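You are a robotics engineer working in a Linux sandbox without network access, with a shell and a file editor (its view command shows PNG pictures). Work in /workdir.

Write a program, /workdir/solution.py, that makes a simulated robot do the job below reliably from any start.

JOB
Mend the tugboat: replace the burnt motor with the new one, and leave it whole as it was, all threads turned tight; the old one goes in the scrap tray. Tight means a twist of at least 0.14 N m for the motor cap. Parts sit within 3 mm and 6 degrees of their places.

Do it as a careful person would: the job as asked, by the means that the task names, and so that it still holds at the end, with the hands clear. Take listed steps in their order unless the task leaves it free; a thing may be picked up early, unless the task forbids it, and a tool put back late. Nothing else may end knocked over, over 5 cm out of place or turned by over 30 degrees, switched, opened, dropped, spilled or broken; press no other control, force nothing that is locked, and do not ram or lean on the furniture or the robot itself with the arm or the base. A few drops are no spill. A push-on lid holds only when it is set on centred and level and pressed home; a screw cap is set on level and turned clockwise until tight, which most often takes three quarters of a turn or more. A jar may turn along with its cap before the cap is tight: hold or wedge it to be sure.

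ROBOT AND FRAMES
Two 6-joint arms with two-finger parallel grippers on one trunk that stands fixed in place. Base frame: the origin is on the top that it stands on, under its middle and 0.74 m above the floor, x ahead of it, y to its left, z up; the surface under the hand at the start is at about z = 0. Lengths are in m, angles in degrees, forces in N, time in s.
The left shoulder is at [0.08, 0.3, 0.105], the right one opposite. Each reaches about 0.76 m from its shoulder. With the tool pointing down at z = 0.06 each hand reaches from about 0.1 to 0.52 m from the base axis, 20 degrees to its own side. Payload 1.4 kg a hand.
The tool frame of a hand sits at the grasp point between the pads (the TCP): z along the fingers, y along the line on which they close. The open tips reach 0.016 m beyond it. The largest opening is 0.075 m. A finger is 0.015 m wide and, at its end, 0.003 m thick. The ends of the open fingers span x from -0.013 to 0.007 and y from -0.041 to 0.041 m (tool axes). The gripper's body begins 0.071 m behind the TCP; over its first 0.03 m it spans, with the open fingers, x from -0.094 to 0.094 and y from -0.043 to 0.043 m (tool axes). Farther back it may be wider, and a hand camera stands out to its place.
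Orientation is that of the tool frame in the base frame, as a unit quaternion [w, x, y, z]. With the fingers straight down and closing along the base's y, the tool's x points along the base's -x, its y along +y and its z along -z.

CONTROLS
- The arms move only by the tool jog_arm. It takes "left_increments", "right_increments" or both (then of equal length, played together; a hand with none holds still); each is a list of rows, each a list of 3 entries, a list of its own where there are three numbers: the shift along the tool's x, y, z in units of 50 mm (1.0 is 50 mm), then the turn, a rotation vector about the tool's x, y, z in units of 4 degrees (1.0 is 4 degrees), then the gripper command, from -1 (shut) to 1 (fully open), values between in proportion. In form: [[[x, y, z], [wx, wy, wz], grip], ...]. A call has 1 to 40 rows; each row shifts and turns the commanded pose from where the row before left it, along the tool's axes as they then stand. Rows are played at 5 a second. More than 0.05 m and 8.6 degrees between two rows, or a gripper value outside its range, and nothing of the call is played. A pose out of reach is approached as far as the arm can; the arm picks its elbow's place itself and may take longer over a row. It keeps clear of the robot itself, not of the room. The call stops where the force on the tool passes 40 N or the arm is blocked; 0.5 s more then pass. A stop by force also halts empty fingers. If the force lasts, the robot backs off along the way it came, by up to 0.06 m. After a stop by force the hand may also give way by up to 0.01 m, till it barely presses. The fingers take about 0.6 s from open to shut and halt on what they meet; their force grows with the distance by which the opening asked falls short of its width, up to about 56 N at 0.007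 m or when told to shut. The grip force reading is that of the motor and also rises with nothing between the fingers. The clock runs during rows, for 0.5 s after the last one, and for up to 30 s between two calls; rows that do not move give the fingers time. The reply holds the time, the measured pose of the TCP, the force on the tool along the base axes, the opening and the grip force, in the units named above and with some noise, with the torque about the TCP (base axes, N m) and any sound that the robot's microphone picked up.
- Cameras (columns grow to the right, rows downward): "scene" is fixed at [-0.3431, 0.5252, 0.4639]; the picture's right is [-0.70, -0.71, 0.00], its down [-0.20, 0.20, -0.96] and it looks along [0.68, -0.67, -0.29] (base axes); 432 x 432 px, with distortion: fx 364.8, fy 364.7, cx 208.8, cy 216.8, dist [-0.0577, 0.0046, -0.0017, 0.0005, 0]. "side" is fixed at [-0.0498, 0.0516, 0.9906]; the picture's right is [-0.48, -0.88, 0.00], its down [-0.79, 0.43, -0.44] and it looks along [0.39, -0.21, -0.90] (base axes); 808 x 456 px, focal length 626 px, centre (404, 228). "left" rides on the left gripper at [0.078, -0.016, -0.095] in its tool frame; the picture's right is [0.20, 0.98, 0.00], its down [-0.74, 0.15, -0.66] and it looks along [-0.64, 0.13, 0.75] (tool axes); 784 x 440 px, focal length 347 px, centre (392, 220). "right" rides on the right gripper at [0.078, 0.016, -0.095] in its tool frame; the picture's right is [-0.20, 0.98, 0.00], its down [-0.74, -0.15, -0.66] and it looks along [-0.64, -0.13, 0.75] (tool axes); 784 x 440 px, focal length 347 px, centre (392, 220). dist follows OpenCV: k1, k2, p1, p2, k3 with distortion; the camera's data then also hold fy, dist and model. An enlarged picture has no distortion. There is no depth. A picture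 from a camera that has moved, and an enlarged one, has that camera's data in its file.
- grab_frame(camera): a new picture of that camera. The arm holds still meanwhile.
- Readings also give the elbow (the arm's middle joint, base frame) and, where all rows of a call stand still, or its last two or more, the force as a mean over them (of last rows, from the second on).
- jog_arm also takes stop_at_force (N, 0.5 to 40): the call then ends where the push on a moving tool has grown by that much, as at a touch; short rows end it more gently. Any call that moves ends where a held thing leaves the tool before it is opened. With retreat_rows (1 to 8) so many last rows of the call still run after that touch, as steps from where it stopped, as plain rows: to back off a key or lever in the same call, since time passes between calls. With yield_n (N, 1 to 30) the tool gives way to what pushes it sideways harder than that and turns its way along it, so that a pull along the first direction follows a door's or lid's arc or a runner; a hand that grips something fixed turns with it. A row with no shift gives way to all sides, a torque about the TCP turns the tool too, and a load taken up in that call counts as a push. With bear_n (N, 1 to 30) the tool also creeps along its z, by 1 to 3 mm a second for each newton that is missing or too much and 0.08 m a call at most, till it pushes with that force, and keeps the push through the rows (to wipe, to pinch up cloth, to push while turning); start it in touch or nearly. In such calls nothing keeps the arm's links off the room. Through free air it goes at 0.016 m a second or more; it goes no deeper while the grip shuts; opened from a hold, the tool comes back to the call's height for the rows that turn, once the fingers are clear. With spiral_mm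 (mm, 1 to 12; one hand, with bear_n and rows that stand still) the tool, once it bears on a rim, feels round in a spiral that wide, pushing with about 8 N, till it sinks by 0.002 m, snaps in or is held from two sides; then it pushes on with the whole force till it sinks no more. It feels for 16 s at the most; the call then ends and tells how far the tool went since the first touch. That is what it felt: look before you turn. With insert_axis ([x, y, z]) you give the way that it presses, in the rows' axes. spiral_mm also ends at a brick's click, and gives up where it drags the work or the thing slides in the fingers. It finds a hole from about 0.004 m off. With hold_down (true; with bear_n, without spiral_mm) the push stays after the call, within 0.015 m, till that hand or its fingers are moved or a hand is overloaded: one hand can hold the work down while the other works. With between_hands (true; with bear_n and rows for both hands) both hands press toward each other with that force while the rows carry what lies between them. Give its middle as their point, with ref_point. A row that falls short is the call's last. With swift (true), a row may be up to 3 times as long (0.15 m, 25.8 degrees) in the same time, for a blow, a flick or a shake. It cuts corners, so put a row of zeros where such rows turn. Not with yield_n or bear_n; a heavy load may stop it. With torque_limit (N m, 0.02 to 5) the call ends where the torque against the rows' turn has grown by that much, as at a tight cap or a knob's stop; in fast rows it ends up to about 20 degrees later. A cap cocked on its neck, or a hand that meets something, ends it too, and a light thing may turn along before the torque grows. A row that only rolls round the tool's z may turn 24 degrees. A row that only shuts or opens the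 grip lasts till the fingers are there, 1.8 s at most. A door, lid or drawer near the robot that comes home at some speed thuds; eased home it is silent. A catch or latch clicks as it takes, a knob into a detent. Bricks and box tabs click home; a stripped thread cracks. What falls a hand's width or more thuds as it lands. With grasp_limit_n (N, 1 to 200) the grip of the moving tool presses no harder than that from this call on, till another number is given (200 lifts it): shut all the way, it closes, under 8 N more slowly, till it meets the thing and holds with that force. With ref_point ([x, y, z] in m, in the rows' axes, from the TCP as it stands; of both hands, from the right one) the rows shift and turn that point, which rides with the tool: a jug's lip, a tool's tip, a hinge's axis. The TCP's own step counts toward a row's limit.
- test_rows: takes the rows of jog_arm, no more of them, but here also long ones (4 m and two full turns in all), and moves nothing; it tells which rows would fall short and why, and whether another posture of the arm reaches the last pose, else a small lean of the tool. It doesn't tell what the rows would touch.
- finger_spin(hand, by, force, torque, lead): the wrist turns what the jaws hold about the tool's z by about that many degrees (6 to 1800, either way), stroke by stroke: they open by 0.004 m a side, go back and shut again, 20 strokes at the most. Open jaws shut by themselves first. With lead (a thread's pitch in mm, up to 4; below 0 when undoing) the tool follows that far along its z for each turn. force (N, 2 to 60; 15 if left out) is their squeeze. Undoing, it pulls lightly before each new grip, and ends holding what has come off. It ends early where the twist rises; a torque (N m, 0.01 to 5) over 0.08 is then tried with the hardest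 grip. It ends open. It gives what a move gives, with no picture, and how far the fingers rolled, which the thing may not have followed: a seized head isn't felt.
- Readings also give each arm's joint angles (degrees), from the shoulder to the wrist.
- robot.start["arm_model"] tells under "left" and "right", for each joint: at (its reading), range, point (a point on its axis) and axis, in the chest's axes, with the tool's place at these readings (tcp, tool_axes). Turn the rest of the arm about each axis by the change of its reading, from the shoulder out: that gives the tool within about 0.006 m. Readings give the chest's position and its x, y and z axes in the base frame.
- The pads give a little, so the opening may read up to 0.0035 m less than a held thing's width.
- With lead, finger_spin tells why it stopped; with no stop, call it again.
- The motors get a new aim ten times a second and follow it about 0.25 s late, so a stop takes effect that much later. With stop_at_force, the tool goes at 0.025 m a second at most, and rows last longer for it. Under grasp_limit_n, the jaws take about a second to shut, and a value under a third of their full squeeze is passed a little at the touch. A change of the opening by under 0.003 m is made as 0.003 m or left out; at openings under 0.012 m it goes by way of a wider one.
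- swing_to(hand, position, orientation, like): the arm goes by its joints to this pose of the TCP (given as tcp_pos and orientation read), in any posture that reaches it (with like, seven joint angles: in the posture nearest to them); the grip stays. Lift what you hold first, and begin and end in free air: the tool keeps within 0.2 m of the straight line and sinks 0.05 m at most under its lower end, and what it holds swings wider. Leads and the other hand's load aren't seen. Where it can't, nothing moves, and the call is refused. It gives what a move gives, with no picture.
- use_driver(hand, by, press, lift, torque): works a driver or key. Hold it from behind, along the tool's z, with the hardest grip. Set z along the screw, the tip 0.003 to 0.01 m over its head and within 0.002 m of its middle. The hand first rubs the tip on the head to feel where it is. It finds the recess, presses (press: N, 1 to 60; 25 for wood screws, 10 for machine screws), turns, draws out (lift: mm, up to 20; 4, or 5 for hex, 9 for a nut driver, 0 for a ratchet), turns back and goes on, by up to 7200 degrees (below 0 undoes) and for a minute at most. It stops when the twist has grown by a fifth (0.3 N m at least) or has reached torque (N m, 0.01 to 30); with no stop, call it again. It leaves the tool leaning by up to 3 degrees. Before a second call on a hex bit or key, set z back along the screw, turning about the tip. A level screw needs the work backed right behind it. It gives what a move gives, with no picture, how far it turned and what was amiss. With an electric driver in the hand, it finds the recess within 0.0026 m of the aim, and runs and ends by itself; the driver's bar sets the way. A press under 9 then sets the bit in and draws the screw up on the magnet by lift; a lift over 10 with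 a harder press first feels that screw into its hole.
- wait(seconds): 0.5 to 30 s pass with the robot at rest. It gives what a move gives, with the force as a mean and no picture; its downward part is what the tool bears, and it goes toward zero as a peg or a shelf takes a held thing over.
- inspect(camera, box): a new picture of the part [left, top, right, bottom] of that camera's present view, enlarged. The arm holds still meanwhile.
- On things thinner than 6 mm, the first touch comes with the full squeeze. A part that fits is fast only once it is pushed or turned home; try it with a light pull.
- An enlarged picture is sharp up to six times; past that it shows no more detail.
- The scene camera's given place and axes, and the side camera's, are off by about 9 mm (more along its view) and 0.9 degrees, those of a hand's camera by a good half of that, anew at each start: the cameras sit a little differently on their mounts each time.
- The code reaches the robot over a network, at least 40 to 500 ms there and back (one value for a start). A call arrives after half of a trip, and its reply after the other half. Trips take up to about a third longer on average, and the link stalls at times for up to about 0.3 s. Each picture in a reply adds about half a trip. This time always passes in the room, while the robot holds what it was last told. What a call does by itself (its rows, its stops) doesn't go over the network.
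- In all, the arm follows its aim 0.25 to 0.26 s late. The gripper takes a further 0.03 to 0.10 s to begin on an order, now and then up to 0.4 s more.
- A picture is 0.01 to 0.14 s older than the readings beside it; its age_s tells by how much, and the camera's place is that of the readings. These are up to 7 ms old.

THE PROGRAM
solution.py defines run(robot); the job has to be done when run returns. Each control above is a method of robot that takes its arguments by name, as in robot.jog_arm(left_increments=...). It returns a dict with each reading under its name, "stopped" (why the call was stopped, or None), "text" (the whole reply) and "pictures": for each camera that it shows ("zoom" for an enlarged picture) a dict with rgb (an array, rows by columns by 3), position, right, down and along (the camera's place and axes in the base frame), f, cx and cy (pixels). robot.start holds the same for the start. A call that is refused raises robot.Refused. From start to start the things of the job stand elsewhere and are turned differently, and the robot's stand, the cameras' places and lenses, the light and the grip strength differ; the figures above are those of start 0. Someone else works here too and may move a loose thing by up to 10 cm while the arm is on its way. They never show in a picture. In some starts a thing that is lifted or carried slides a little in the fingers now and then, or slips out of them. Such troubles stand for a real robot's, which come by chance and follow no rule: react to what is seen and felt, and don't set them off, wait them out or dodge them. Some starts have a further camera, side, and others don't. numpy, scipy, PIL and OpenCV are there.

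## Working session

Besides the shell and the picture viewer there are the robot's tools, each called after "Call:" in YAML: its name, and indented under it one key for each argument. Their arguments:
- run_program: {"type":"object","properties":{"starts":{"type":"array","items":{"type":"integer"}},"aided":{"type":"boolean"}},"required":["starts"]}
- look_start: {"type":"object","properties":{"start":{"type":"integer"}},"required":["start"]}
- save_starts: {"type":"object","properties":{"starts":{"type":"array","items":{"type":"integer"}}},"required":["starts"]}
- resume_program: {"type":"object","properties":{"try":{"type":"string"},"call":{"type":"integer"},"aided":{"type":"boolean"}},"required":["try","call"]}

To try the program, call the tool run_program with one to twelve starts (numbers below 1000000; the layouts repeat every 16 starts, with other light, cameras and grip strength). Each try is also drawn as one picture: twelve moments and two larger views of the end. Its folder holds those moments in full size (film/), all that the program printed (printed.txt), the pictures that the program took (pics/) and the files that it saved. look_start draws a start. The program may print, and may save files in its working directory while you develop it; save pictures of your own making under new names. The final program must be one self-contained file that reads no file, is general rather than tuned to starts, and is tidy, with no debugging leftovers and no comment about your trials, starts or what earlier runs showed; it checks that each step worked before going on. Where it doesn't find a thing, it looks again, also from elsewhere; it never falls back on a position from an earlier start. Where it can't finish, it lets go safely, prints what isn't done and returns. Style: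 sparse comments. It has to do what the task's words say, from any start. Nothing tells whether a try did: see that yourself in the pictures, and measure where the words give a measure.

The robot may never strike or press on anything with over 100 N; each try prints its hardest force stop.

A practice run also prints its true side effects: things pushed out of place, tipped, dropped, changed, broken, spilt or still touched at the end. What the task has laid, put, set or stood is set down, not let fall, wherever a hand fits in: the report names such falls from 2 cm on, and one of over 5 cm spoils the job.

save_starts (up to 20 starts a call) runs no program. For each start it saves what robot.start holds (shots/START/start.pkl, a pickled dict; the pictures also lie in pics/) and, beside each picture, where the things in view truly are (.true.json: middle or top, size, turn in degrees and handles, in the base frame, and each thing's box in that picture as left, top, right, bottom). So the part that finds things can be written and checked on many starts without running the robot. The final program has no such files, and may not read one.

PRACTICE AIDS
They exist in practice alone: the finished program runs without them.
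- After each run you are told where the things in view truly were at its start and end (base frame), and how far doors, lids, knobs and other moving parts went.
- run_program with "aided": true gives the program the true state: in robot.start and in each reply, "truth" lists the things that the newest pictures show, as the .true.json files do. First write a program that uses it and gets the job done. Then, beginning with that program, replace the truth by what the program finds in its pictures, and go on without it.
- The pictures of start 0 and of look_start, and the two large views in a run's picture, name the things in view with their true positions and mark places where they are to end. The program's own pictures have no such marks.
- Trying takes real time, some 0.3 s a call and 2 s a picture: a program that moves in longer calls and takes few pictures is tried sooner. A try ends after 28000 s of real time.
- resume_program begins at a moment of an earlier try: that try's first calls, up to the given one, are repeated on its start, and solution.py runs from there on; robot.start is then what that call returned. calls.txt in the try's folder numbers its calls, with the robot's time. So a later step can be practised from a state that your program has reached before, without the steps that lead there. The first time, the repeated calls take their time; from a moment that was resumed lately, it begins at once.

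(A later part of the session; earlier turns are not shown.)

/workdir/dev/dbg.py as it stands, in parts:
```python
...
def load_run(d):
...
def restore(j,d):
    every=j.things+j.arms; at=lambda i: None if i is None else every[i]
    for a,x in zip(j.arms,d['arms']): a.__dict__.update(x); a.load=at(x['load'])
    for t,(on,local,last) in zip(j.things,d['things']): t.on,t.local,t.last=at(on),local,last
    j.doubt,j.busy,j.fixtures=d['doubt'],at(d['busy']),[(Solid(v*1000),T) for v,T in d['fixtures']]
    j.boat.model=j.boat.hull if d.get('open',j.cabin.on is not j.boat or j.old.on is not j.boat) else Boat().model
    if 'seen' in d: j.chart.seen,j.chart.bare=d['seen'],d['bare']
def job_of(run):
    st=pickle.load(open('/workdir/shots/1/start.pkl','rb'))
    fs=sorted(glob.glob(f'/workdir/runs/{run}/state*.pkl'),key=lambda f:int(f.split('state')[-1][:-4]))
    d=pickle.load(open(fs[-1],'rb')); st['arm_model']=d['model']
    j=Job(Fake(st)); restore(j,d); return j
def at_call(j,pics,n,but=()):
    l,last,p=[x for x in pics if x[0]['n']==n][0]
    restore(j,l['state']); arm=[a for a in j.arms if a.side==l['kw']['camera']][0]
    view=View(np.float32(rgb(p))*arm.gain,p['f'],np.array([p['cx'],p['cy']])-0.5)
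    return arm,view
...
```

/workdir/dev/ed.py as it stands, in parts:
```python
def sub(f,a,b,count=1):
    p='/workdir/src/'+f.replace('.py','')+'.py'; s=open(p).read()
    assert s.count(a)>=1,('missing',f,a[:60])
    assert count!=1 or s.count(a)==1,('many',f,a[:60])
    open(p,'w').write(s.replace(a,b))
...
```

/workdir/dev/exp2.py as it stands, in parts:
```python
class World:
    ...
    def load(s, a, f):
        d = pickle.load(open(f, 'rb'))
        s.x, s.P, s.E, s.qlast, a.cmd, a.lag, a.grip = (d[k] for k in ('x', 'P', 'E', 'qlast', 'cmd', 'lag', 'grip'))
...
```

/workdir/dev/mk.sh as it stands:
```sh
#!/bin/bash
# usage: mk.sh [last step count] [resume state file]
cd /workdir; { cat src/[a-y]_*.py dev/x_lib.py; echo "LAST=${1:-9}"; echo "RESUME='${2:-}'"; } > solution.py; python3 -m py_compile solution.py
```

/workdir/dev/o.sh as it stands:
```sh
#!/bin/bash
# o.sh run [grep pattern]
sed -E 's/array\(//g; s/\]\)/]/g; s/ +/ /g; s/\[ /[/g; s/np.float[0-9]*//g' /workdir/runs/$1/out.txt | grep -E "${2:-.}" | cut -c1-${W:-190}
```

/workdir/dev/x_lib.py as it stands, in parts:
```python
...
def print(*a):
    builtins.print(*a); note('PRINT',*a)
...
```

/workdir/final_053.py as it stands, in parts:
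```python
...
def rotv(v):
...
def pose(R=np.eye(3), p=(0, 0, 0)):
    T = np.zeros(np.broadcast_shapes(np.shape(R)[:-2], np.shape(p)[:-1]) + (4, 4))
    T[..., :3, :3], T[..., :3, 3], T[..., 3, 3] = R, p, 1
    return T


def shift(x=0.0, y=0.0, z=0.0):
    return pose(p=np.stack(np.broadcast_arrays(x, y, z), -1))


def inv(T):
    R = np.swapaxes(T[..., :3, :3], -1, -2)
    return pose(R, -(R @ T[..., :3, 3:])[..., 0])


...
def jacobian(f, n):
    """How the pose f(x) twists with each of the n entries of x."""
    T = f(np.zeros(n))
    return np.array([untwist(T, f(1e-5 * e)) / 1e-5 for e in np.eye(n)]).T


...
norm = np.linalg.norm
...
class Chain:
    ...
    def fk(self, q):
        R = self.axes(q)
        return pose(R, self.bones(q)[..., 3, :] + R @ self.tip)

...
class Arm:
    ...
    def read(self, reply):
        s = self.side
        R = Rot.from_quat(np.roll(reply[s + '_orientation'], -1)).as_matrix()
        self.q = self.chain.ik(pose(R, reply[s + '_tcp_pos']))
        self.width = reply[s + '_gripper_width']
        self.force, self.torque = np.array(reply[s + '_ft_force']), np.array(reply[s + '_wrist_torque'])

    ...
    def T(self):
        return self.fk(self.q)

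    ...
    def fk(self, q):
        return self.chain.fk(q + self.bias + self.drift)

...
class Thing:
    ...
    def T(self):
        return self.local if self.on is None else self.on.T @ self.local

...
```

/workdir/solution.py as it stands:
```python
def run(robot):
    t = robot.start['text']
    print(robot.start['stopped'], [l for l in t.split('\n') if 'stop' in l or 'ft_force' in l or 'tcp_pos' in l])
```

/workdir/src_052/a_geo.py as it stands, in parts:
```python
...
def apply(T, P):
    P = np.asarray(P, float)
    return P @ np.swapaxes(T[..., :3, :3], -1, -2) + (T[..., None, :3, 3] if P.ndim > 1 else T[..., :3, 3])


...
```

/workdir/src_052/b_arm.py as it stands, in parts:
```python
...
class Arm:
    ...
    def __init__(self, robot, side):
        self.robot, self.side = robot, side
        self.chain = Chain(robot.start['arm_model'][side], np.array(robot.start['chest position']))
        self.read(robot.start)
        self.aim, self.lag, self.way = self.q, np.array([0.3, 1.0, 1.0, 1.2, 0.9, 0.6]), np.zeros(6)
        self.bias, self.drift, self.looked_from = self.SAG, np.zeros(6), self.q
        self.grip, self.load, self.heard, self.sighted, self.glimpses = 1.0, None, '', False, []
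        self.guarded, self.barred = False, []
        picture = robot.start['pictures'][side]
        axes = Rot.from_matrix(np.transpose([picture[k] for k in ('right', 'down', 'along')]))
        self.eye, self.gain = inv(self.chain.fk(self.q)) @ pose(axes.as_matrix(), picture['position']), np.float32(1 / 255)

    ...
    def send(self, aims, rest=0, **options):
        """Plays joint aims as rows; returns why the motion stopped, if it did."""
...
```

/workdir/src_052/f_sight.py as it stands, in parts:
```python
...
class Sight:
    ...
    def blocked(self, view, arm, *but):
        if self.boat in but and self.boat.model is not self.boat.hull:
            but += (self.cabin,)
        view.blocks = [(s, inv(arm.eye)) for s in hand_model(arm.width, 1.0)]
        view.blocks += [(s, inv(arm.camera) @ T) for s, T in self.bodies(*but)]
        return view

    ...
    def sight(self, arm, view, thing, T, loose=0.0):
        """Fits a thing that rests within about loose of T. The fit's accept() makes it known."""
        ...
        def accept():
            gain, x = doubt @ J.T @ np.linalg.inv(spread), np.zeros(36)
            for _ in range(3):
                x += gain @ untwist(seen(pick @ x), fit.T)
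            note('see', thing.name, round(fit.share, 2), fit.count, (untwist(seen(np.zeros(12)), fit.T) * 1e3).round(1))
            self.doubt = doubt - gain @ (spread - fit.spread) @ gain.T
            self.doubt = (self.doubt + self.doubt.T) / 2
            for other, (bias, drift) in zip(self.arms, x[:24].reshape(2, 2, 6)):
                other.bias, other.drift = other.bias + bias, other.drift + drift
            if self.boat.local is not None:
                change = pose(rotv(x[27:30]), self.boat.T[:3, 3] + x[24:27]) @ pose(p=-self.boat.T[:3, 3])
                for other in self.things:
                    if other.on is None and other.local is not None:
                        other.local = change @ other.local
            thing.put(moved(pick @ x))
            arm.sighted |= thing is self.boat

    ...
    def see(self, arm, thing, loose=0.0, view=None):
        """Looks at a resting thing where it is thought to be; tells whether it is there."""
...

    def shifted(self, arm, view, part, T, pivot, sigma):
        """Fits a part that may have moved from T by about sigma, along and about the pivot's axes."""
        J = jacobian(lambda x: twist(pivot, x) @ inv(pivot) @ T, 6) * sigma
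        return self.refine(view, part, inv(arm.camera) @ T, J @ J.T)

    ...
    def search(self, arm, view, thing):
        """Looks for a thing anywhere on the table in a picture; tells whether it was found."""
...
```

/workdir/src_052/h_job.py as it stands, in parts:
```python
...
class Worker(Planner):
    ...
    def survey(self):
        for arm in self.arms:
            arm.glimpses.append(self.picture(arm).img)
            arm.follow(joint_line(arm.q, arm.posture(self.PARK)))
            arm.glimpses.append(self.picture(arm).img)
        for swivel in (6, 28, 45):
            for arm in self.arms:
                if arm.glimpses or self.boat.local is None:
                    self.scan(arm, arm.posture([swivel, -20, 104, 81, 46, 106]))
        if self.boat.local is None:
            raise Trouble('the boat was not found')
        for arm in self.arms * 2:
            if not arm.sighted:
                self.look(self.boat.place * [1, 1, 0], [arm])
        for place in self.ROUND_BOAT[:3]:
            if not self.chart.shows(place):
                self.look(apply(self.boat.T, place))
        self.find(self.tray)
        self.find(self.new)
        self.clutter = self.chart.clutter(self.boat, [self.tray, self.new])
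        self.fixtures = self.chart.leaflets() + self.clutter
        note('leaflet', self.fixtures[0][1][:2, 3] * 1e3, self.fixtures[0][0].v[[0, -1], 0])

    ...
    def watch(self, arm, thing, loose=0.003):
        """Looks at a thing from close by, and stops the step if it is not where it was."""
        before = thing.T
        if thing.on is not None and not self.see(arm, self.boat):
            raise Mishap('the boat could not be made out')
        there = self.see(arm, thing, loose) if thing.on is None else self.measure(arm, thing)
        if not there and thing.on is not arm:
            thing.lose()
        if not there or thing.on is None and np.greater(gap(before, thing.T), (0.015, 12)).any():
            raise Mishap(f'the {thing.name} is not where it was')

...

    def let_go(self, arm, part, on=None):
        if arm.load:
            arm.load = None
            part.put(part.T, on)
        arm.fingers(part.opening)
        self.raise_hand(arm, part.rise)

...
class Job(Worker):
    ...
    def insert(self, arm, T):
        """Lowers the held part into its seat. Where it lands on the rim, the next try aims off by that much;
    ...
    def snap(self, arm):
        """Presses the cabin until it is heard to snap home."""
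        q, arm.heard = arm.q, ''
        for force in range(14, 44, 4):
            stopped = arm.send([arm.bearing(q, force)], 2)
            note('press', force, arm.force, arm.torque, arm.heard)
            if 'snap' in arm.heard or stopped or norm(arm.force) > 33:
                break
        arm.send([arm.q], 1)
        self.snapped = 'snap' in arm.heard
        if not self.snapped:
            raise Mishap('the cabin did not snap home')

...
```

```bash
cd /workdir; W=150 dev/o.sh 054_start156 | grep -E "stroked 1|pulled|clasp cap" | head -24; echo; grep -h pulled runs/04[67]_*/out.txt runs/05[12]_*/out.txt | python3 -c "
import sys,re,numpy as np
R=[]
for l in sys.stdin:
    m=re.search(r'pulled (\S+) \[(.*)\]',l); f=[float(x) for x in m.group(2).split()]; R.append((float(m.group(1)),np.linalg.norm(f),f[2]))
R=np.array(R); h=R[:,0]<5
print(len(R),h.sum()); print(np.sort(R[h,1]).round(0)); print(np.sort(R[h,0]).round(1)); print(np.sort(R[~h,0]).round(1))"
```

```text
[57] clasp cap 0.0382 0.0399
[59] stroked 1 515 0.3 [0.06 -0.06 -0.13] [-7.1 6.8 0.1] [0.3 1.3 -2.4]
[67] clasp cap 0.0382 0.0396
[69] stroked 1 515 1.4 [0.2 0.2 -0.14] [-5.5 7.1 -0.1] [1.3 1.8 -1.8]
[77] clasp cap 0.0382 0.0396
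[79] stroked 1 515 2.4 [-0.04 -0.1 -0.14] [-6.1 7.5 -4.9] [2.3 1.8 1.1]
[87] clasp cap 0.0382 0.0399
[89] stroked 1 515 3.4 [-0.07 -0.15 -0.06] [-7.2 7.3 -0.3] [1.2 1.3 -1.7]
[90] pulled 2.3122661814273666 [-7.2 6. -8.3]
[101] clasp cap 0.0382 0.0397
[103] stroked 1 515 4.7 [0. -0.01 -0.08] [-6.4 6.6 -4.9] [1.6 1.5 -0.2]
[104] pulled 0.8368367826820655 [-7.4 5.3 -13.2]
[112] clasp cap 0.0382 0.0397
[114] stroked 1 515 5.7 [0.02 -0.08 -0.06] [-8.1 7.8 0.3] [0.2 1.2 -2.3]
[115] pulled 10.124692516191262 [-8.9 6.4 -4.3]
[234] clasp cap 0.0382 0.0397
[269] clasp cap 0.0384 0.0398
[286] clasp cap 0.0381 0.0397
[309] clasp cap 0.0382 0.0399
[326] clasp cap 0.0382 0.0398
[343] clasp cap 0.0382 0.0397
[363] clasp cap 0.0382 0.0399

125 79
[10. 10. 10. 10. 11. 11. 11. 11. 11. 11. 11. 11. 12. 12. 12. 12. 13. 13.
 13. 13. 13. 13. 13. 13. 13. 13. 13. 13. 14. 14. 14. 14. 14. 14. 14. 14.
 14. 14. 15. 15. 15. 15. 15. 15. 15. 15. 15. 15. 15. 15. 15. 15. 15. 15.
 15. 15. 16. 16. 16. 16. 16. 16. 16. 16. 17. 17. 17. 17. 17. 17. 18. 18.
 18. 19. 19. 19. 19. 21. 22.]
[-1.7 -1.3 -0.9 -0.7 -0.7 -0.3 -0.2 -0.2 -0.2 -0.2 -0.1 -0.1 -0.1 -0.1
  0.   0.2  0.3  0.3  0.3  0.3  0.3  0.5  0.5  0.5  0.5  0.6  0.6  0.6
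  0.6  0.7  0.7  0.7  0.7  0.7  0.8  0.8  0.8  0.8  0.8  0.9  0.9  1.
  1.   1.   1.   1.   1.1  1.1  1.1  1.1  1.1  1.1  1.2  1.2  1.3  1.3
  1.3  1.4  1.4  1.5  1.5  1.6  1.6  1.6  1.6  1.6  1.7  1.7  1.8  1.8
  1.9  2.   2.   2.   2.4  2.6  2.6  2.7  2.7]
[ 5.6  6.2  7.1  7.4  7.9  7.9  7.9  8.1  8.2  8.3  8.6  8.8  8.9  8.9
  8.9  9.3  9.3  9.9  9.9 10.  10.1 10.2 10.2 10.2 10.3 10.4 10.4 10.6
 10.7 10.7 10.8 11.  11.2 11.3 11.3 11.4 11.5 11.5 11.8 12.  12.  12.6
 12.8 13.2 13.8 14.7]
```

Call:
resume_program:
  try: "053_start156"
  call: 122

```text
start 156: the program ran to its end; ended at 281 s after 0 calls; force stops 0; side effects: tug cap is still touched; picture: runs/061_start156/film.png
truly, at the start (base frame, m): new motor middle [0.215, 0.01, 0.018], turned 7.0 degrees; boat cabin middle [0.397, 0.09, 0.08], turned -90.0 degrees; scrap tray top [0.327, -0.095, 0.004], turned -90.0 degrees; motor stand middle [0.277, 0.25, 0.006], turned -90.0 degrees; drive link middle [0.424, 0.482, 0.017], turned -90.0 degrees; push pin middle [0.457, 0.481, 0.017], turned -90.0 degrees; drive motor middle [0.344, 0.48, 0.008], turned -94.0 degrees; drive cover middle [0.267, 0.44, 0.006], turned -87.0 degrees; scrap tray middle [0.327, -0.095, 0.011], turned -90.0 degrees; link stand middle [0.437, 0.508, 0.009], turned -90.0 degrees; drive link middle [0.424, 0.536, 0.017], turned -90.0 degrees; push pin middle [0.457, 0.535, 0.017], turned -90.0 degrees; drive motor middle [0.344, 0.54, 0.008], turned -84.0 degrees; drive cover middle [0.267, 0.53, 0.006], turned -94.0 degrees; leaflet middle [0.596, 0.045, 0.133], turned -95.0 degrees; leaflet middle [0.631, 0.68, 0.133], turned -90.0 degrees
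truly, at the end (base frame, m): new motor middle [0.215, 0.01, 0.018], turned 7.0 degrees; motor cap middle [0.397, 0.09, 0.109], turned -1.0 degrees; boat cabin middle [0.385, 0.271, 0.036], turned -46.0 degrees; burnt motor middle [0.397, 0.09, 0.063], turned -90.0 degrees; scrap tray top [0.327, -0.095, 0.004], turned -90.0 degrees; leaflet middle [0.596, 0.045, 0.133], turned -95.0 degrees; scrap tray middle [0.327, -0.095, 0.011], turned -90.0 degrees; motor stand middle [0.277, 0.25, 0.006], turned -90.0 degrees; drive cover middle [0.267, 0.44, 0.006], turned -87.0 degrees; drive link middle [0.424, 0.482, 0.017], turned -90.0 degrees; push pin middle [0.457, 0.481, 0.017], turned -90.0 degrees; drive motor middle [0.344, 0.48, 0.008], turned -94.0 degrees; link stand middle [0.437, 0.508, 0.009], turned -90.0 degrees
None ['left_tcp_pos: [0.3969, 0.0835, 0.1185]', 'left_ft_force: [-7.6, 7.9, -4.4]', 'right_tcp_pos: [0.2212, -0.299, 0.2184]', 'right_ft_force: [-0.2, -0.2, 0.4]']
```

Call:
resume_program:
  try: "053_start156"
  call: 132

```text
start 156: the program ran to its end; ended at 298 s after 0 calls; force stops 1, the hardest at 40 N; side effects: none; picture: runs/062_start156/film.png
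truly, at the start (base frame, m): new motor middle [0.215, 0.01, 0.018], turned 7.0 degrees; boat cabin middle [0.397, 0.09, 0.08], turned -90.0 degrees; scrap tray top [0.327, -0.095, 0.004], turned -90.0 degrees; motor stand middle [0.277, 0.25, 0.006], turned -90.0 degrees; drive link middle [0.424, 0.482, 0.017], turned -90.0 degrees; push pin middle [0.457, 0.481, 0.017], turned -90.0 degrees; drive motor middle [0.344, 0.48, 0.008], turned -94.0 degrees; drive cover middle [0.267, 0.44, 0.006], turned -87.0 degrees; scrap tray middle [0.327, -0.095, 0.011], turned -90.0 degrees; link stand middle [0.437, 0.508, 0.009], turned -90.0 degrees; drive link middle [0.424, 0.536, 0.017], turned -90.0 degrees; push pin middle [0.457, 0.535, 0.017], turned -90.0 degrees; drive motor middle [0.344, 0.54, 0.008], turned -84.0 degrees; drive cover middle [0.267, 0.53, 0.006], turned -94.0 degrees; leaflet middle [0.596, 0.045, 0.133], turned -95.0 degrees; leaflet middle [0.631, 0.68, 0.133], turned -90.0 degrees
truly, at the end (base frame, m): new motor middle [0.215, 0.01, 0.018], turned 7.0 degrees; motor cap middle [0.248, 0.172, 0.015], turned -23.0 degrees; boat cabin middle [0.385, 0.271, 0.036], turned -46.0 degrees; burnt motor middle [0.397, 0.09, 0.063], turned -90.0 degrees; scrap tray top [0.327, -0.095, 0.004], turned -90.0 degrees; motor stand middle [0.277, 0.25, 0.006], turned -90.0 degrees; drive cover middle [0.267, 0.44, 0.006], turned -87.0 degrees; scrap tray middle [0.327, -0.095, 0.011], turned -90.0 degrees; drive motor middle [0.344, 0.48, 0.008], turned -94.0 degrees; drive link middle [0.424, 0.482, 0.017], turned -90.0 degrees; drive cover middle [0.267, 0.53, 0.006], turned -94.0 degrees; leaflet middle [0.596, 0.045, 0.133], turned -95.0 degrees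; push pin middle [0.457, 0.481, 0.017], turned -90.0 degrees; drive motor middle [0.344, 0.54, 0.008], turned -84.0 degrees; link stand middle [0.437, 0.508, 0.009], turned -90.0 degrees; drive link middle [0.424, 0.536, 0.017], turned -90.0 degrees
None ['left_tcp_pos: [0.2457, 0.1672, 0.0538]', 'left_ft_force: [1.6, 0.8, 0.2]', 'right_tcp_pos: [0.2212, -0.2989, 0.2183]', 'right_ft_force: [1.0, -0.2, 2.4]', 'stops so far: 1, the hardest at 40 N']
```

Call:
resume_program:
  try: "053_start156"
  call: 129

```text
start 156: the program ran to its end; ended at 294 s after 0 calls; force stops 1, the hardest at 40 N; side effects: none; picture: runs/063_start156/film.png
truly, at the start (base frame, m): new motor middle [0.215, 0.01, 0.018], turned 7.0 degrees; boat cabin middle [0.397, 0.09, 0.08], turned -90.0 degrees; scrap tray top [0.327, -0.095, 0.004], turned -90.0 degrees; motor stand middle [0.277, 0.25, 0.006], turned -90.0 degrees; drive link middle [0.424, 0.482, 0.017], turned -90.0 degrees; push pin middle [0.457, 0.481, 0.017], turned -90.0 degrees; drive motor middle [0.344, 0.48, 0.008], turned -94.0 degrees; drive cover middle [0.267, 0.44, 0.006], turned -87.0 degrees; scrap tray middle [0.327, -0.095, 0.011], turned -90.0 degrees; link stand middle [0.437, 0.508, 0.009], turned -90.0 degrees; drive link middle [0.424, 0.536, 0.017], turned -90.0 degrees; push pin middle [0.457, 0.535, 0.017], turned -90.0 degrees; drive motor middle [0.344, 0.54, 0.008], turned -84.0 degrees; drive cover middle [0.267, 0.53, 0.006], turned -94.0 degrees; leaflet middle [0.596, 0.045, 0.133], turned -95.0 degrees; leaflet middle [0.631, 0.68, 0.133], turned -90.0 degrees
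truly, at the end (base frame, m): new motor middle [0.215, 0.01, 0.018], turned 7.0 degrees; motor cap middle [0.248, 0.172, 0.015], turned -23.0 degrees; boat cabin middle [0.385, 0.271, 0.036], turned -46.0 degrees; burnt motor middle [0.397, 0.09, 0.063], turned -90.0 degrees; scrap tray top [0.327, -0.095, 0.004], turned -90.0 degrees; motor stand middle [0.277, 0.25, 0.006], turned -90.0 degrees; drive cover middle [0.267, 0.44, 0.006], turned -87.0 degrees; scrap tray middle [0.327, -0.095, 0.011], turned -90.0 degrees; drive motor middle [0.344, 0.48, 0.008], turned -94.0 degrees; drive link middle [0.424, 0.482, 0.017], turned -90.0 degrees; drive cover middle [0.267, 0.53, 0.006], turned -94.0 degrees; leaflet middle [0.596, 0.045, 0.133], turned -95.0 degrees; push pin middle [0.457, 0.481, 0.017], turned -90.0 degrees; drive motor middle [0.344, 0.54, 0.008], turned -84.0 degrees; link stand middle [0.437, 0.508, 0.009], turned -90.0 degrees; drive link middle [0.424, 0.536, 0.017], turned -90.0 degrees
stopped in row 2 (left hand): the force on the tool passed its limit at 40 N (the readings are from after the stop); the commanded pose is now the measured one ['left_tcp_pos: [0.2475, 0.1656, 0.0202]', 'left_ft_force: [1.0, 0.5, 2.5]', 'right_tcp_pos: [0.2214, -0.2985, 0.2182]', 'right_ft_force: [0.7, -1.2, -0.2]', 'stops so far: 1, the hardest at 40 N', 'stopped in row 2 (left hand): the force on the tool passed its limit at 40 N (the readings are from after the stop); the commanded pose is now the measured one']
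```

```bash
cd /workdir; grep -h "] set " runs/04[67]_*/out.txt runs/05[124]_*/out.txt | python3 -c "
import sys,re,numpy as np,collections
R=collections.defaultdict(list)
for l in sys.stdin:
    m=re.search(r'set (.*?) \[(.*?)\] \[(.*?)\]',l); f=[float(x) for x in m.group(3).split()]; R[m.group(1)].append(np.linalg.norm(f))
for k,v in R.items(): print(k,np.sort(v).round(0))"; W=150 dev/o.sh 054_start156 | sed -n '/pulled 10/,/STEP put the burnt/p'
```

```text
cabin [ 5.  6.  6.  7.  7.  7.  7.  7.  7.  7.  8.  8.  8.  8.  8.  8.  8.  8.
  8.  8.  8.  8.  9.  9.  9.  9.  9.  9.  9. 10. 10. 10. 10. 10. 10. 10.
 10. 10. 10. 10. 10. 10. 11. 11. 11. 11. 12. 12. 13. 14.]
cap [ 7.  7.  8.  8.  8.  8.  8.  8.  9.  9.  9.  9.  9.  9.  9.  9.  9. 10.
 10. 10. 10. 10. 10. 10. 10. 10. 10. 10. 11. 11. 11. 11. 11. 11. 11. 12.
 12. 12. 12. 12. 12. 13. 13. 14. 14. 14. 15.]
burnt motor [ 6.  6.  6.  7.  7.  7.  7.  7.  7.  7.  8.  8.  8.  8.  8.  9.  9.  9.
  9.  9.  9.  9.  9.  9.  9. 10. 10. 10. 10. 10. 10. 11. 11. 11. 11. 11.
 11. 11. 11. 12. 12. 12. 12. 13. 13. 14. 15.]
new motor [ 4.  4.  6.  6.  7.  7.  8.  9.  9. 10. 11.]
[115] pulled 10.124692516191262 [-8.9 6.4 -4.3]
[117] measure cap 0.87 62 [-0.5 0.1 0.9 -4.6 15.1 1.8]
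[117] target cap 1.4 [247.26 174.33 0. ]
[119] see boat 0.63 197 [0.4 1. 2.2 -0.3 5.7 -0.8]
[120] measure cap 0.86 62 [0. -0.1 -0.3 3.1 6.4 0. ]
[122] set cap [-1.2 0.74 0.27 4.6 -0.83 -5.26] [0.6 0.1 11.6]
[125] see cap 0.85 91 [-0.3 -0.1 1. -0.6 -0.2 -0.5]
[125] STEP put the burnt motor in the tray
```

```bash
cd /workdir; cp final_053.py solution.py; cat > dev/first.py <<'E'
exec(open('/workdir/dev/dbg.py').read()); QUIET=True
import re,sys
for d in sorted(glob.glob('/workdir/runs/04[67]_*')+glob.glob('/workdir/runs/05[124]_*'),key=lambda d:int(d.split('start')[1])%16):
    run=os.path.basename(d); log,pics=load_run(run); j=job_of(run); txt=open(d+'/out.txt').read()
    n0=int(re.search(r'\[(\d+)\] STEP take the cabin',txt).group(1)); out=[]
    for side in('right','left'):
        looks=sum(1 for l,_,p in pics if l['kw']['camera']==side and l['n']<=n0 and re.search(rf"\[{l['n']}\] see boat",txt))
        c=[l for l,_,p in pics if l['kw']['camera']==side and l['n']>n0]
        if not c: continue
        n=c[0]['n']; m=re.search(rf"\[{n}\] see (.*?) (\S+) (\d+) \[(.*)\]",txt)
        restore(j,c[0]['state']); arm=j.arms[side=='left']; first=12*(side=='left')
        q=arm.q+arm.bias+arm.drift; T=j.boat.T
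        pick=np.zeros((12,36)); pick[:6,first:first+12]=np.tile(np.eye(6),2); pick[6:,24:30]=np.eye(6)
        J=jacobian(lambda x: inv(arm.chain.fk(q+x[:6])@arm.eye)@pose(rotv(x[9:])@T[:3,:3],T[:3,3]+x[6:9])@shift(z=0.06),12)@pick
        S=J@j.doubt@J.T; e=np.array([float(x) for x in m.group(4).split()]) if m else np.zeros(6)
        out.append(f"{side[0]} looks {looks} call {n:3} {m.group(1)[:4] if m else '-':4} err {norm(e[:3]):4.0f} sd {1e3*np.sqrt(np.linalg.eigvalsh(S[:3,:3])[-1]):4.1f}")
    print(int(run.split('start')[1])%16,run[4:],' | '.join(out), '| bias',*[a.round(1) for a in (pickle.load(open(sorted(glob.glob(d+'/state*.pkl'),key=lambda f:int(f.split('state')[-1][:-4]))[-1],'rb'))['arms'][k]['bias'] for k in (0,))])
E
OMP_NUM_THREADS=1 python3 dev/first.py
```

```text
0 start112 r looks 1 call  21 boat err    1 sd  1.7 | l looks 2 call 170 new  err    7 sd  2.4 | bias [-1.   0.1 -0.   1.4 -1.3 -1.6]
0 start144 r looks 1 call  23 boat err    4 sd  2.3 | l looks 2 call 169 new  err    7 sd  3.1 | bias [-0.9  0.3 -0.2  1.4 -1.3 -1.2]
0 start128 r looks 1 call  23 boat err    2 sd  1.9 | l looks 2 call 160 -    err    0 sd  3.2 | bias [-1.   0.3 -0.2  1.5 -1.4 -2. ]
1 start113 r looks 1 call  19 boat err    5 sd  2.5 | bias [-0.6  0.8 -0.5  1.3  1.  -0.9]
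1 start129 r looks 1 call  21 boat err    4 sd  2.5 | l looks 2 call 169 new  err    3 sd  1.6 | bias [-0.2  0.6 -0.6  1.2  1.1 -0.8]
2 start114 r looks 2 call  21 boat err    4 sd  1.7 | l looks 1 call  49 boat err    1 sd  2.6 | bias [-0.8  0.6 -0.5  1.1  0.2 -3.7]
2 start130 r looks 2 call  20 boat err    4 sd  2.3 | l looks 1 call  55 boat err    2 sd  2.5 | bias [-1.   0.9 -1.2  1.4  0.1 -4.2]
3 start115 r looks 2 call 135 boat err    2 sd  2.0 | l looks 1 call  22 boat err    2 sd  3.4 | bias [ 0.   0.4 -0.2  1.9  0.4 -2.4]
3 start131 r looks 2 call 152 boat err    2 sd  2.1 | l looks 1 call  22 boat err    3 sd  3.5 | bias [-0.3  0.6 -0.6  2.2  0.1 -2.7]
4 start116 r looks 1 call  62 boat err    2 sd  3.7 | l looks 2 call  22 boat err    7 sd  3.8 | bias [-1.   0.6  0.   3.9  0.3 -3.4]
4 start100 r looks 1 call  22 boat err    1 sd  3.7 | l looks 2 call 190 new  err    5 sd  3.0 | bias [-0.7  0.6  0.   4.   0.3 -3.3]
4 start132 r looks 1 call  22 boat err    2 sd  3.7 | l looks 2 call 202 new  err    5 sd  3.1 | bias [-0.8  0.4  0.2  3.9  0.2 -3.7]
5 start101 r looks 1 call 190 boat err    7 sd  4.1 | l looks 1 call  17 boat err    8 sd  3.3 | bias [-0.8  0.3 -1.  -2.4  0.4  0.1]
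5 start117 r looks 1 call 151 boat err   11 sd  3.5 | l looks 1 call  17 boat err    8 sd  3.3 | bias [-1.1  0.4 -1.2 -2.3  0.2 -0.4]
5 start133 r looks 1 call 118 boat err   12 sd  3.7 | l looks 1 call  17 boat err    9 sd  3.3 | bias [-1.1  0.4 -1.2 -2.2  0.5 -0. ]
6 start102 r looks 1 call 129 boat err    5 sd  2.9 | l looks 1 call  19 boat err    5 sd  3.9 | bias [-1.1  0.5 -0.6 -0.2  0.7  3.6]
6 start118 r looks 1 call 136 boat err    3 sd  3.0 | l looks 1 call  19 boat err    5 sd  4.0 | bias [-1.   0.3 -0.5 -0.3  0.7  3.2]
6 start134 r looks 1 call 136 boat err    2 sd  3.0 | l looks 1 call  19 boat err    4 sd  3.9 | bias [-1.1  0.2 -0.4 -0.3  0.6  3.2]
7 start119 r looks 1 call 142 boat err   12 sd  3.3 | l looks 1 call  17 boat err    3 sd  3.2 | bias [ 0.7 -0.  -0.6 -3.8  1.3 -1.5]
7 start103 r looks 1 call 136 boat err   12 sd  3.4 | l looks 1 call  17 boat err    3 sd  3.2 | bias [ 0.7  0.  -0.6 -3.7  1.4 -1.8]
7 start135 r looks 1 call 150 boat err    8 sd  3.5 | l looks 1 call  17 boat err    3 sd  3.3 | bias [ 0.8 -0.3 -0.4 -3.6  1.6 -1.5]
8 start120 r looks 1 call  17 boat err   10 sd  4.3 | l looks 1 call  39 boat err    6 sd  3.4 | bias [ 0.8 -0.1  0.1  1.8  3.4 -2. ]
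8 start104 r looks 1 call  17 boat err   10 sd  4.3 | l looks 1 call  42 boat err    7 sd  3.4 | bias [ 0.8  0.1 -0.1  1.9  3.2 -2.1]
8 start136 r looks 1 call 129 boat err    5 sd  3.0 | l looks 1 call  17 boat err    6 sd  3.5 | bias [ 1.   0.2 -0.2  2.1  3.3 -2.4]
8 start152 r looks 1 call  17 boat err    9 sd  4.3 | l looks 1 call  42 boat err    7 sd  3.4 | bias [ 0.8 -0.1  0.   1.9  3.2 -2. ]
9 start105 r looks 1 call 118 boat err    3 sd  3.8 | l looks 1 call  17 boat err    4 sd  3.4 | bias [-2.   0.5 -0.3  3.1 -0.2  4.6]
9 start121 r looks 1 call 133 boat err    3 sd  3.7 | l looks 1 call  17 boat err    4 sd  3.5 | bias [-1.9  0.5 -0.3  3.1 -0.3  4.2]
9 start137 r looks 1 call 130 boat err    4 sd  4.4 | l looks 1 call  20 boat err    5 sd  3.6 | bias [-2.   0.6 -0.3  3.2 -0.5  4. ]
10 start106 r looks 1 call 141 boat err    5 sd  4.3 | l looks 3 call  34 boat err    2 sd  4.3 | bias [ 0.4  0.5 -0.7  0.2  1.2 -1.2]
10 start122 r looks 1 call  35 boat err    4 sd  4.3 | l looks 3 call  63 boat err    3 sd  4.2 | bias [ 0.4  0.5 -0.7  0.2  1.1 -1.4]
10 start138 r looks 1 call 142 boat err    5 sd  4.0 | l looks 4 call  35 boat err    3 sd  2.4 | bias [ 0.2  0.3 -0.5  0.4  1.1 -1.6]
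11 start107 r looks 1 call  30 boat err    3 sd  3.8 | l looks 3 call 185 new  err    2 sd  1.6 | bias [-1.   0.3 -0.3  1.4 -0.  -1. ]
11 start139 r looks 1 call  25 boat err    5 sd  4.0 | l looks 2 call 238 new  err    6 sd  2.8 | bias [-1.1  0.2 -0.3  1.4 -0.1 -1.1]
11 start123 r looks 1 call  30 boat err    3 sd  3.8 | l looks 3 call 191 new  err    2 sd  1.6 | bias [-1.1  0.1 -0.1  1.1  0.  -0.9]
12 start108 r looks 1 call 131 boat err   30 sd  5.5 | l looks 2 call  19 boat err    5 sd  4.3 | bias [ 1.5  0.2 -0.9 -1.9  1.   0.6]
12 start140 r looks 2 call 152 boat err    5 sd  2.1 | l looks 1 call  22 boat err    5 sd  3.5 | bias [ 1.7 -0.1 -0.3 -2.3  1.1  1.2]
12 start124 r looks 1 call 131 boat err   29 sd  5.6 | l looks 2 call  19 boat err    4 sd  4.3 | bias [ 1.5  0.3 -0.9 -1.9  1.2  1.2]
12 start156 r looks 1 call 129 boat err   26 sd  5.7 | l looks 2 call  19 boat err    6 sd  4.0 | bias [ 1.5  0.3 -0.9 -1.9  1.1  1. ]
13 start109 l looks 1 call  22 boat err    2 sd  3.4 | bias [ 0.1  0.5 -0.6  2.7  0.9 -1. ]
13 start141 r looks 2 call 177 boat err    2 sd  2.1 | l looks 1 call  22 boat err    3 sd  3.4 | bias [-0.1  0.6 -0.3  2.7  0.3 -1.6]
13 start125 r looks 2 call 154 boat err    2 sd  2.0 | l looks 1 call  22 boat err    2 sd  3.4 | bias [-0.1  0.5 -0.2  2.4  0.7 -0.9]
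14 start110 r looks 1 call  19 boat err    2 sd  2.4 | bias [ 0.1  0.2 -0.1  1.5 -0.1  1.3]
14 start126 r looks 1 call  21 boat err    2 sd  2.4 | bias [ 0.2  0.2 -0.   1.5  0.   1.4]
14 start142 r looks 1 call  19 boat err    2 sd  2.4 | bias [ 0.   0.3 -0.3  1.5 -0.2  1. ]
15 start111 r looks 1 call 123 boat err   13 sd  5.5 | l looks 2 call  19 boat err    3 sd  4.1 | bias [ 1.2  0.3 -0.9 -2.  -0.5 -4.5]
15 start127 l looks 2 call  19 boat err    3 sd  4.2 | bias [-0.9  0.  -0.6 -0.2 -2.  -6.8]
15 start143 r looks 1 call 147 boat err   11 sd  5.9 | l looks 2 call  19 boat err    3 sd  4.2 | bias [ 1.1  0.1 -0.8 -1.9 -0.5 -4.2]
```

```bash
cd /workdir; cat > dev/wide.py <<'E'
exec(open('/workdir/dev/dbg.py').read()); QUIET=True
import re,sys,copy
rng=np.random.default_rng(0); R=[]
for d in sorted(glob.glob('/workdir/runs/052_*')):
    run=os.path.basename(d); log,pics=load_run(run); j=job_of(run); txt=open(d+'/out.txt').read()
    ns=[int(n) for n in re.findall(r'\[(\d+)\] see boat \S+ \d+ .*\n\[\d+\] measure',txt)]
    for n in rng.choice(ns,8,replace=False):
        arm,view=at_call(j,pics,n); view=j.blocked(view,arm,j.boat)
        ref=j.sight(arm,view,j.boat,j.boat.T); d0=j.doubt.copy(); b0=arm.bias.copy(); i=12*j.arms.index(arm)+np.arange(6)
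        for k in range(3):
            arm.bias=b0+rng.normal(0,1,6)*j.OFFSETS*(0.5,0.9,1.3)[k]
            view=j.blocked(view,arm,j.boat)
            err=1e3*norm(apply(inv(arm.camera)@j.boat.T,[0,0,.06])-apply(ref.T,[0,0,.06])); row=[err]
            for f in(0,0.25,1):
                j.doubt=d0.copy(); j.doubt[i,i]+=f*np.square(j.OFFSETS)
                fit=j.sight(arm,view,j.boat,j.boat.T); ok=fit.share>=.5 and fit.count>=40
                row+=[0 if not ok else 1 if gap(fit.T@shift(z=.06),ref.T@shift(z=.06))[0]<.004 else 2]
            R.append(row)
R=np.array(R)
for lo,hi in((0,5),(5,10),(10,15),(15,22),(22,30),(30,99)):
    m=R[(R[:,0]>=lo)&(R[:,0]<hi)]; print(lo,hi,len(m),[np.bincount(m[:,c].astype(int),minlength=3).tolist() for c in(1,2,3)])
E
OMP_NUM_THREADS=1 python3 dev/wide.py
```

```text
0 5 40 [[10, 30, 0], [0, 40, 0], [0, 40, 0]]
5 10 69 [[45, 23, 1], [2, 66, 1], [2, 66, 1]]
10 15 66 [[61, 5, 0], [5, 60, 1], [4, 61, 1]]
15 22 73 [[72, 0, 1], [23, 48, 2], [4, 66, 3]]
22 30 29 [[29, 0, 0], [24, 5, 0], [8, 21, 0]]
30 99 11 [[11, 0, 0], [11, 0, 0], [8, 3, 0]]
```

```bash
cd /workdir; cat dev/ed.py; python3 - <<'E'
import sys; sys.path.insert(0,'dev')
def sub(f,a,b):
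    p='/workdir/src/'+f; s=open(p).read(); assert s.count(a)==1,(f,a,s.count(a)); open(p,'w').write(s.replace(a,b))
sub('b_arm.py',"self.grip, self.load, self.heard, self.sighted, self.glimpses = 1.0, None, '', False, []",
    "self.grip, self.load, self.heard, self.sightings, self.glimpses = 1.0, None, '', 0, []")
sub('f_sight.py',"arm.sighted |= thing is self.boat","arm.sightings += thing is self.boat")
sub('f_sight.py',"""    def shifted(self, arm, view, part, T, pivot, sigma):""",
'''    def see_boat_anew(self, arm):
        """Doubts the arm's offsets afresh, so that the look searches more widely."""
        i = 12 * self.arms.index(arm) + np.arange(6)
        self.doubt[i, i] = np.maximum(self.doubt[i, i], np.square(self.OFFSETS))
        return self.see(arm, self.boat)

    def shifted(self, arm, view, part, T, pivot, sigma):''')
sub('h_job.py',"""        for arm in self.arms * 2:
            if not arm.sighted:
""","""        for arm in self.arms[::-1] * 2:
            if arm.sightings < 2:
""")
sub('h_job.py',"if thing.on is not None and not self.see(arm, self.boat):","if thing.on is not None and not (self.see(arm, self.boat) or self.see_boat_anew(arm)):")
sub('h_job.py','''    def let_go(self, arm, part, on=None):
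        if arm.load:
            arm.load = None
''','''    def let_go(self, arm, part, on=None):
        """The arm stops pushing first, or the hand would jump as the fingers open."""
        if arm.load:
            arm.send([arm.q], 1)
            arm.load = None
''')
sub('h_job.py',"""                break
        arm.send([arm.q], 1)
        self.snapped""","""                break
        self.snapped""")
E
sed -i 's/\.sighted\b/.sightings/g' src/*.py; grep -n "sighted\|sightings" src/*.py dev/*.py | cut -c1-170
```

```text
def sub(f,a,b,count=1):
    p='/workdir/src/'+f.replace('.py','')+'.py'; s=open(p).read()
    assert s.count(a)>=1,('missing',f,a[:60])
    assert count!=1 or s.count(a)==1,('many',f,a[:60])
    open(p,'w').write(s.replace(a,b))
def block(f,a,b,new):
    """replace from a up to (not including) b"""
    p='/workdir/src/'+f.replace('.py','')+'.py'; s=open(p).read(); i=s.index(a); k=s.index(b,i+1) if b else len(s)
    open(p,'w').write(s[:i]+new+s[k:])
src/b_arm.py:18:        self.grip, self.load, self.heard, self.sightings, self.glimpses = 1.0, None, '', 0, []
src/f_sight.py:118:            arm.sightings += thing is self.boat
src/f_sight.py:130:        if fit.share < 0.5 or fit.count < (40 if arm.sightings else 150):
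src/g_plan.py:89:        arms = [arm for arm in self.arms if arm.sightings]
src/g_plan.py:119:        for arm in [arm for arm in self.arms if arm.sightings]:
src/h_job.py:37:            if thing.local is None and arm.sightings and not self.search(arm, view, thing):
src/h_job.py:53:            if arm.sightings < 2:
src/h_job.py:66:        arms = arms or ([self.busy] if self.busy.load else [arm for arm in self.arms if arm.sightings])
dev/k1.py:1:# cache all boat sightings of a run: (n, arm, q, eye, Tfit(cam frame), information)
dev/u2.py:8:    for a in S.arms: a.q=a.posture(PARK); a.sighted=True
```

```bash
cd /workdir; python3 - <<'E'
import sys; sys.path.insert(0,'dev')
from ed import sub
sub('f_sight',"self.doubt[i, i] = np.maximum(self.doubt[i, i], np.square(self.OFFSETS))","self.doubt[i, i] += np.square(self.OFFSETS)")
E
diff -r src_052 src | grep -c '^[<>]'; dev/mk.sh
```

```text
29
```

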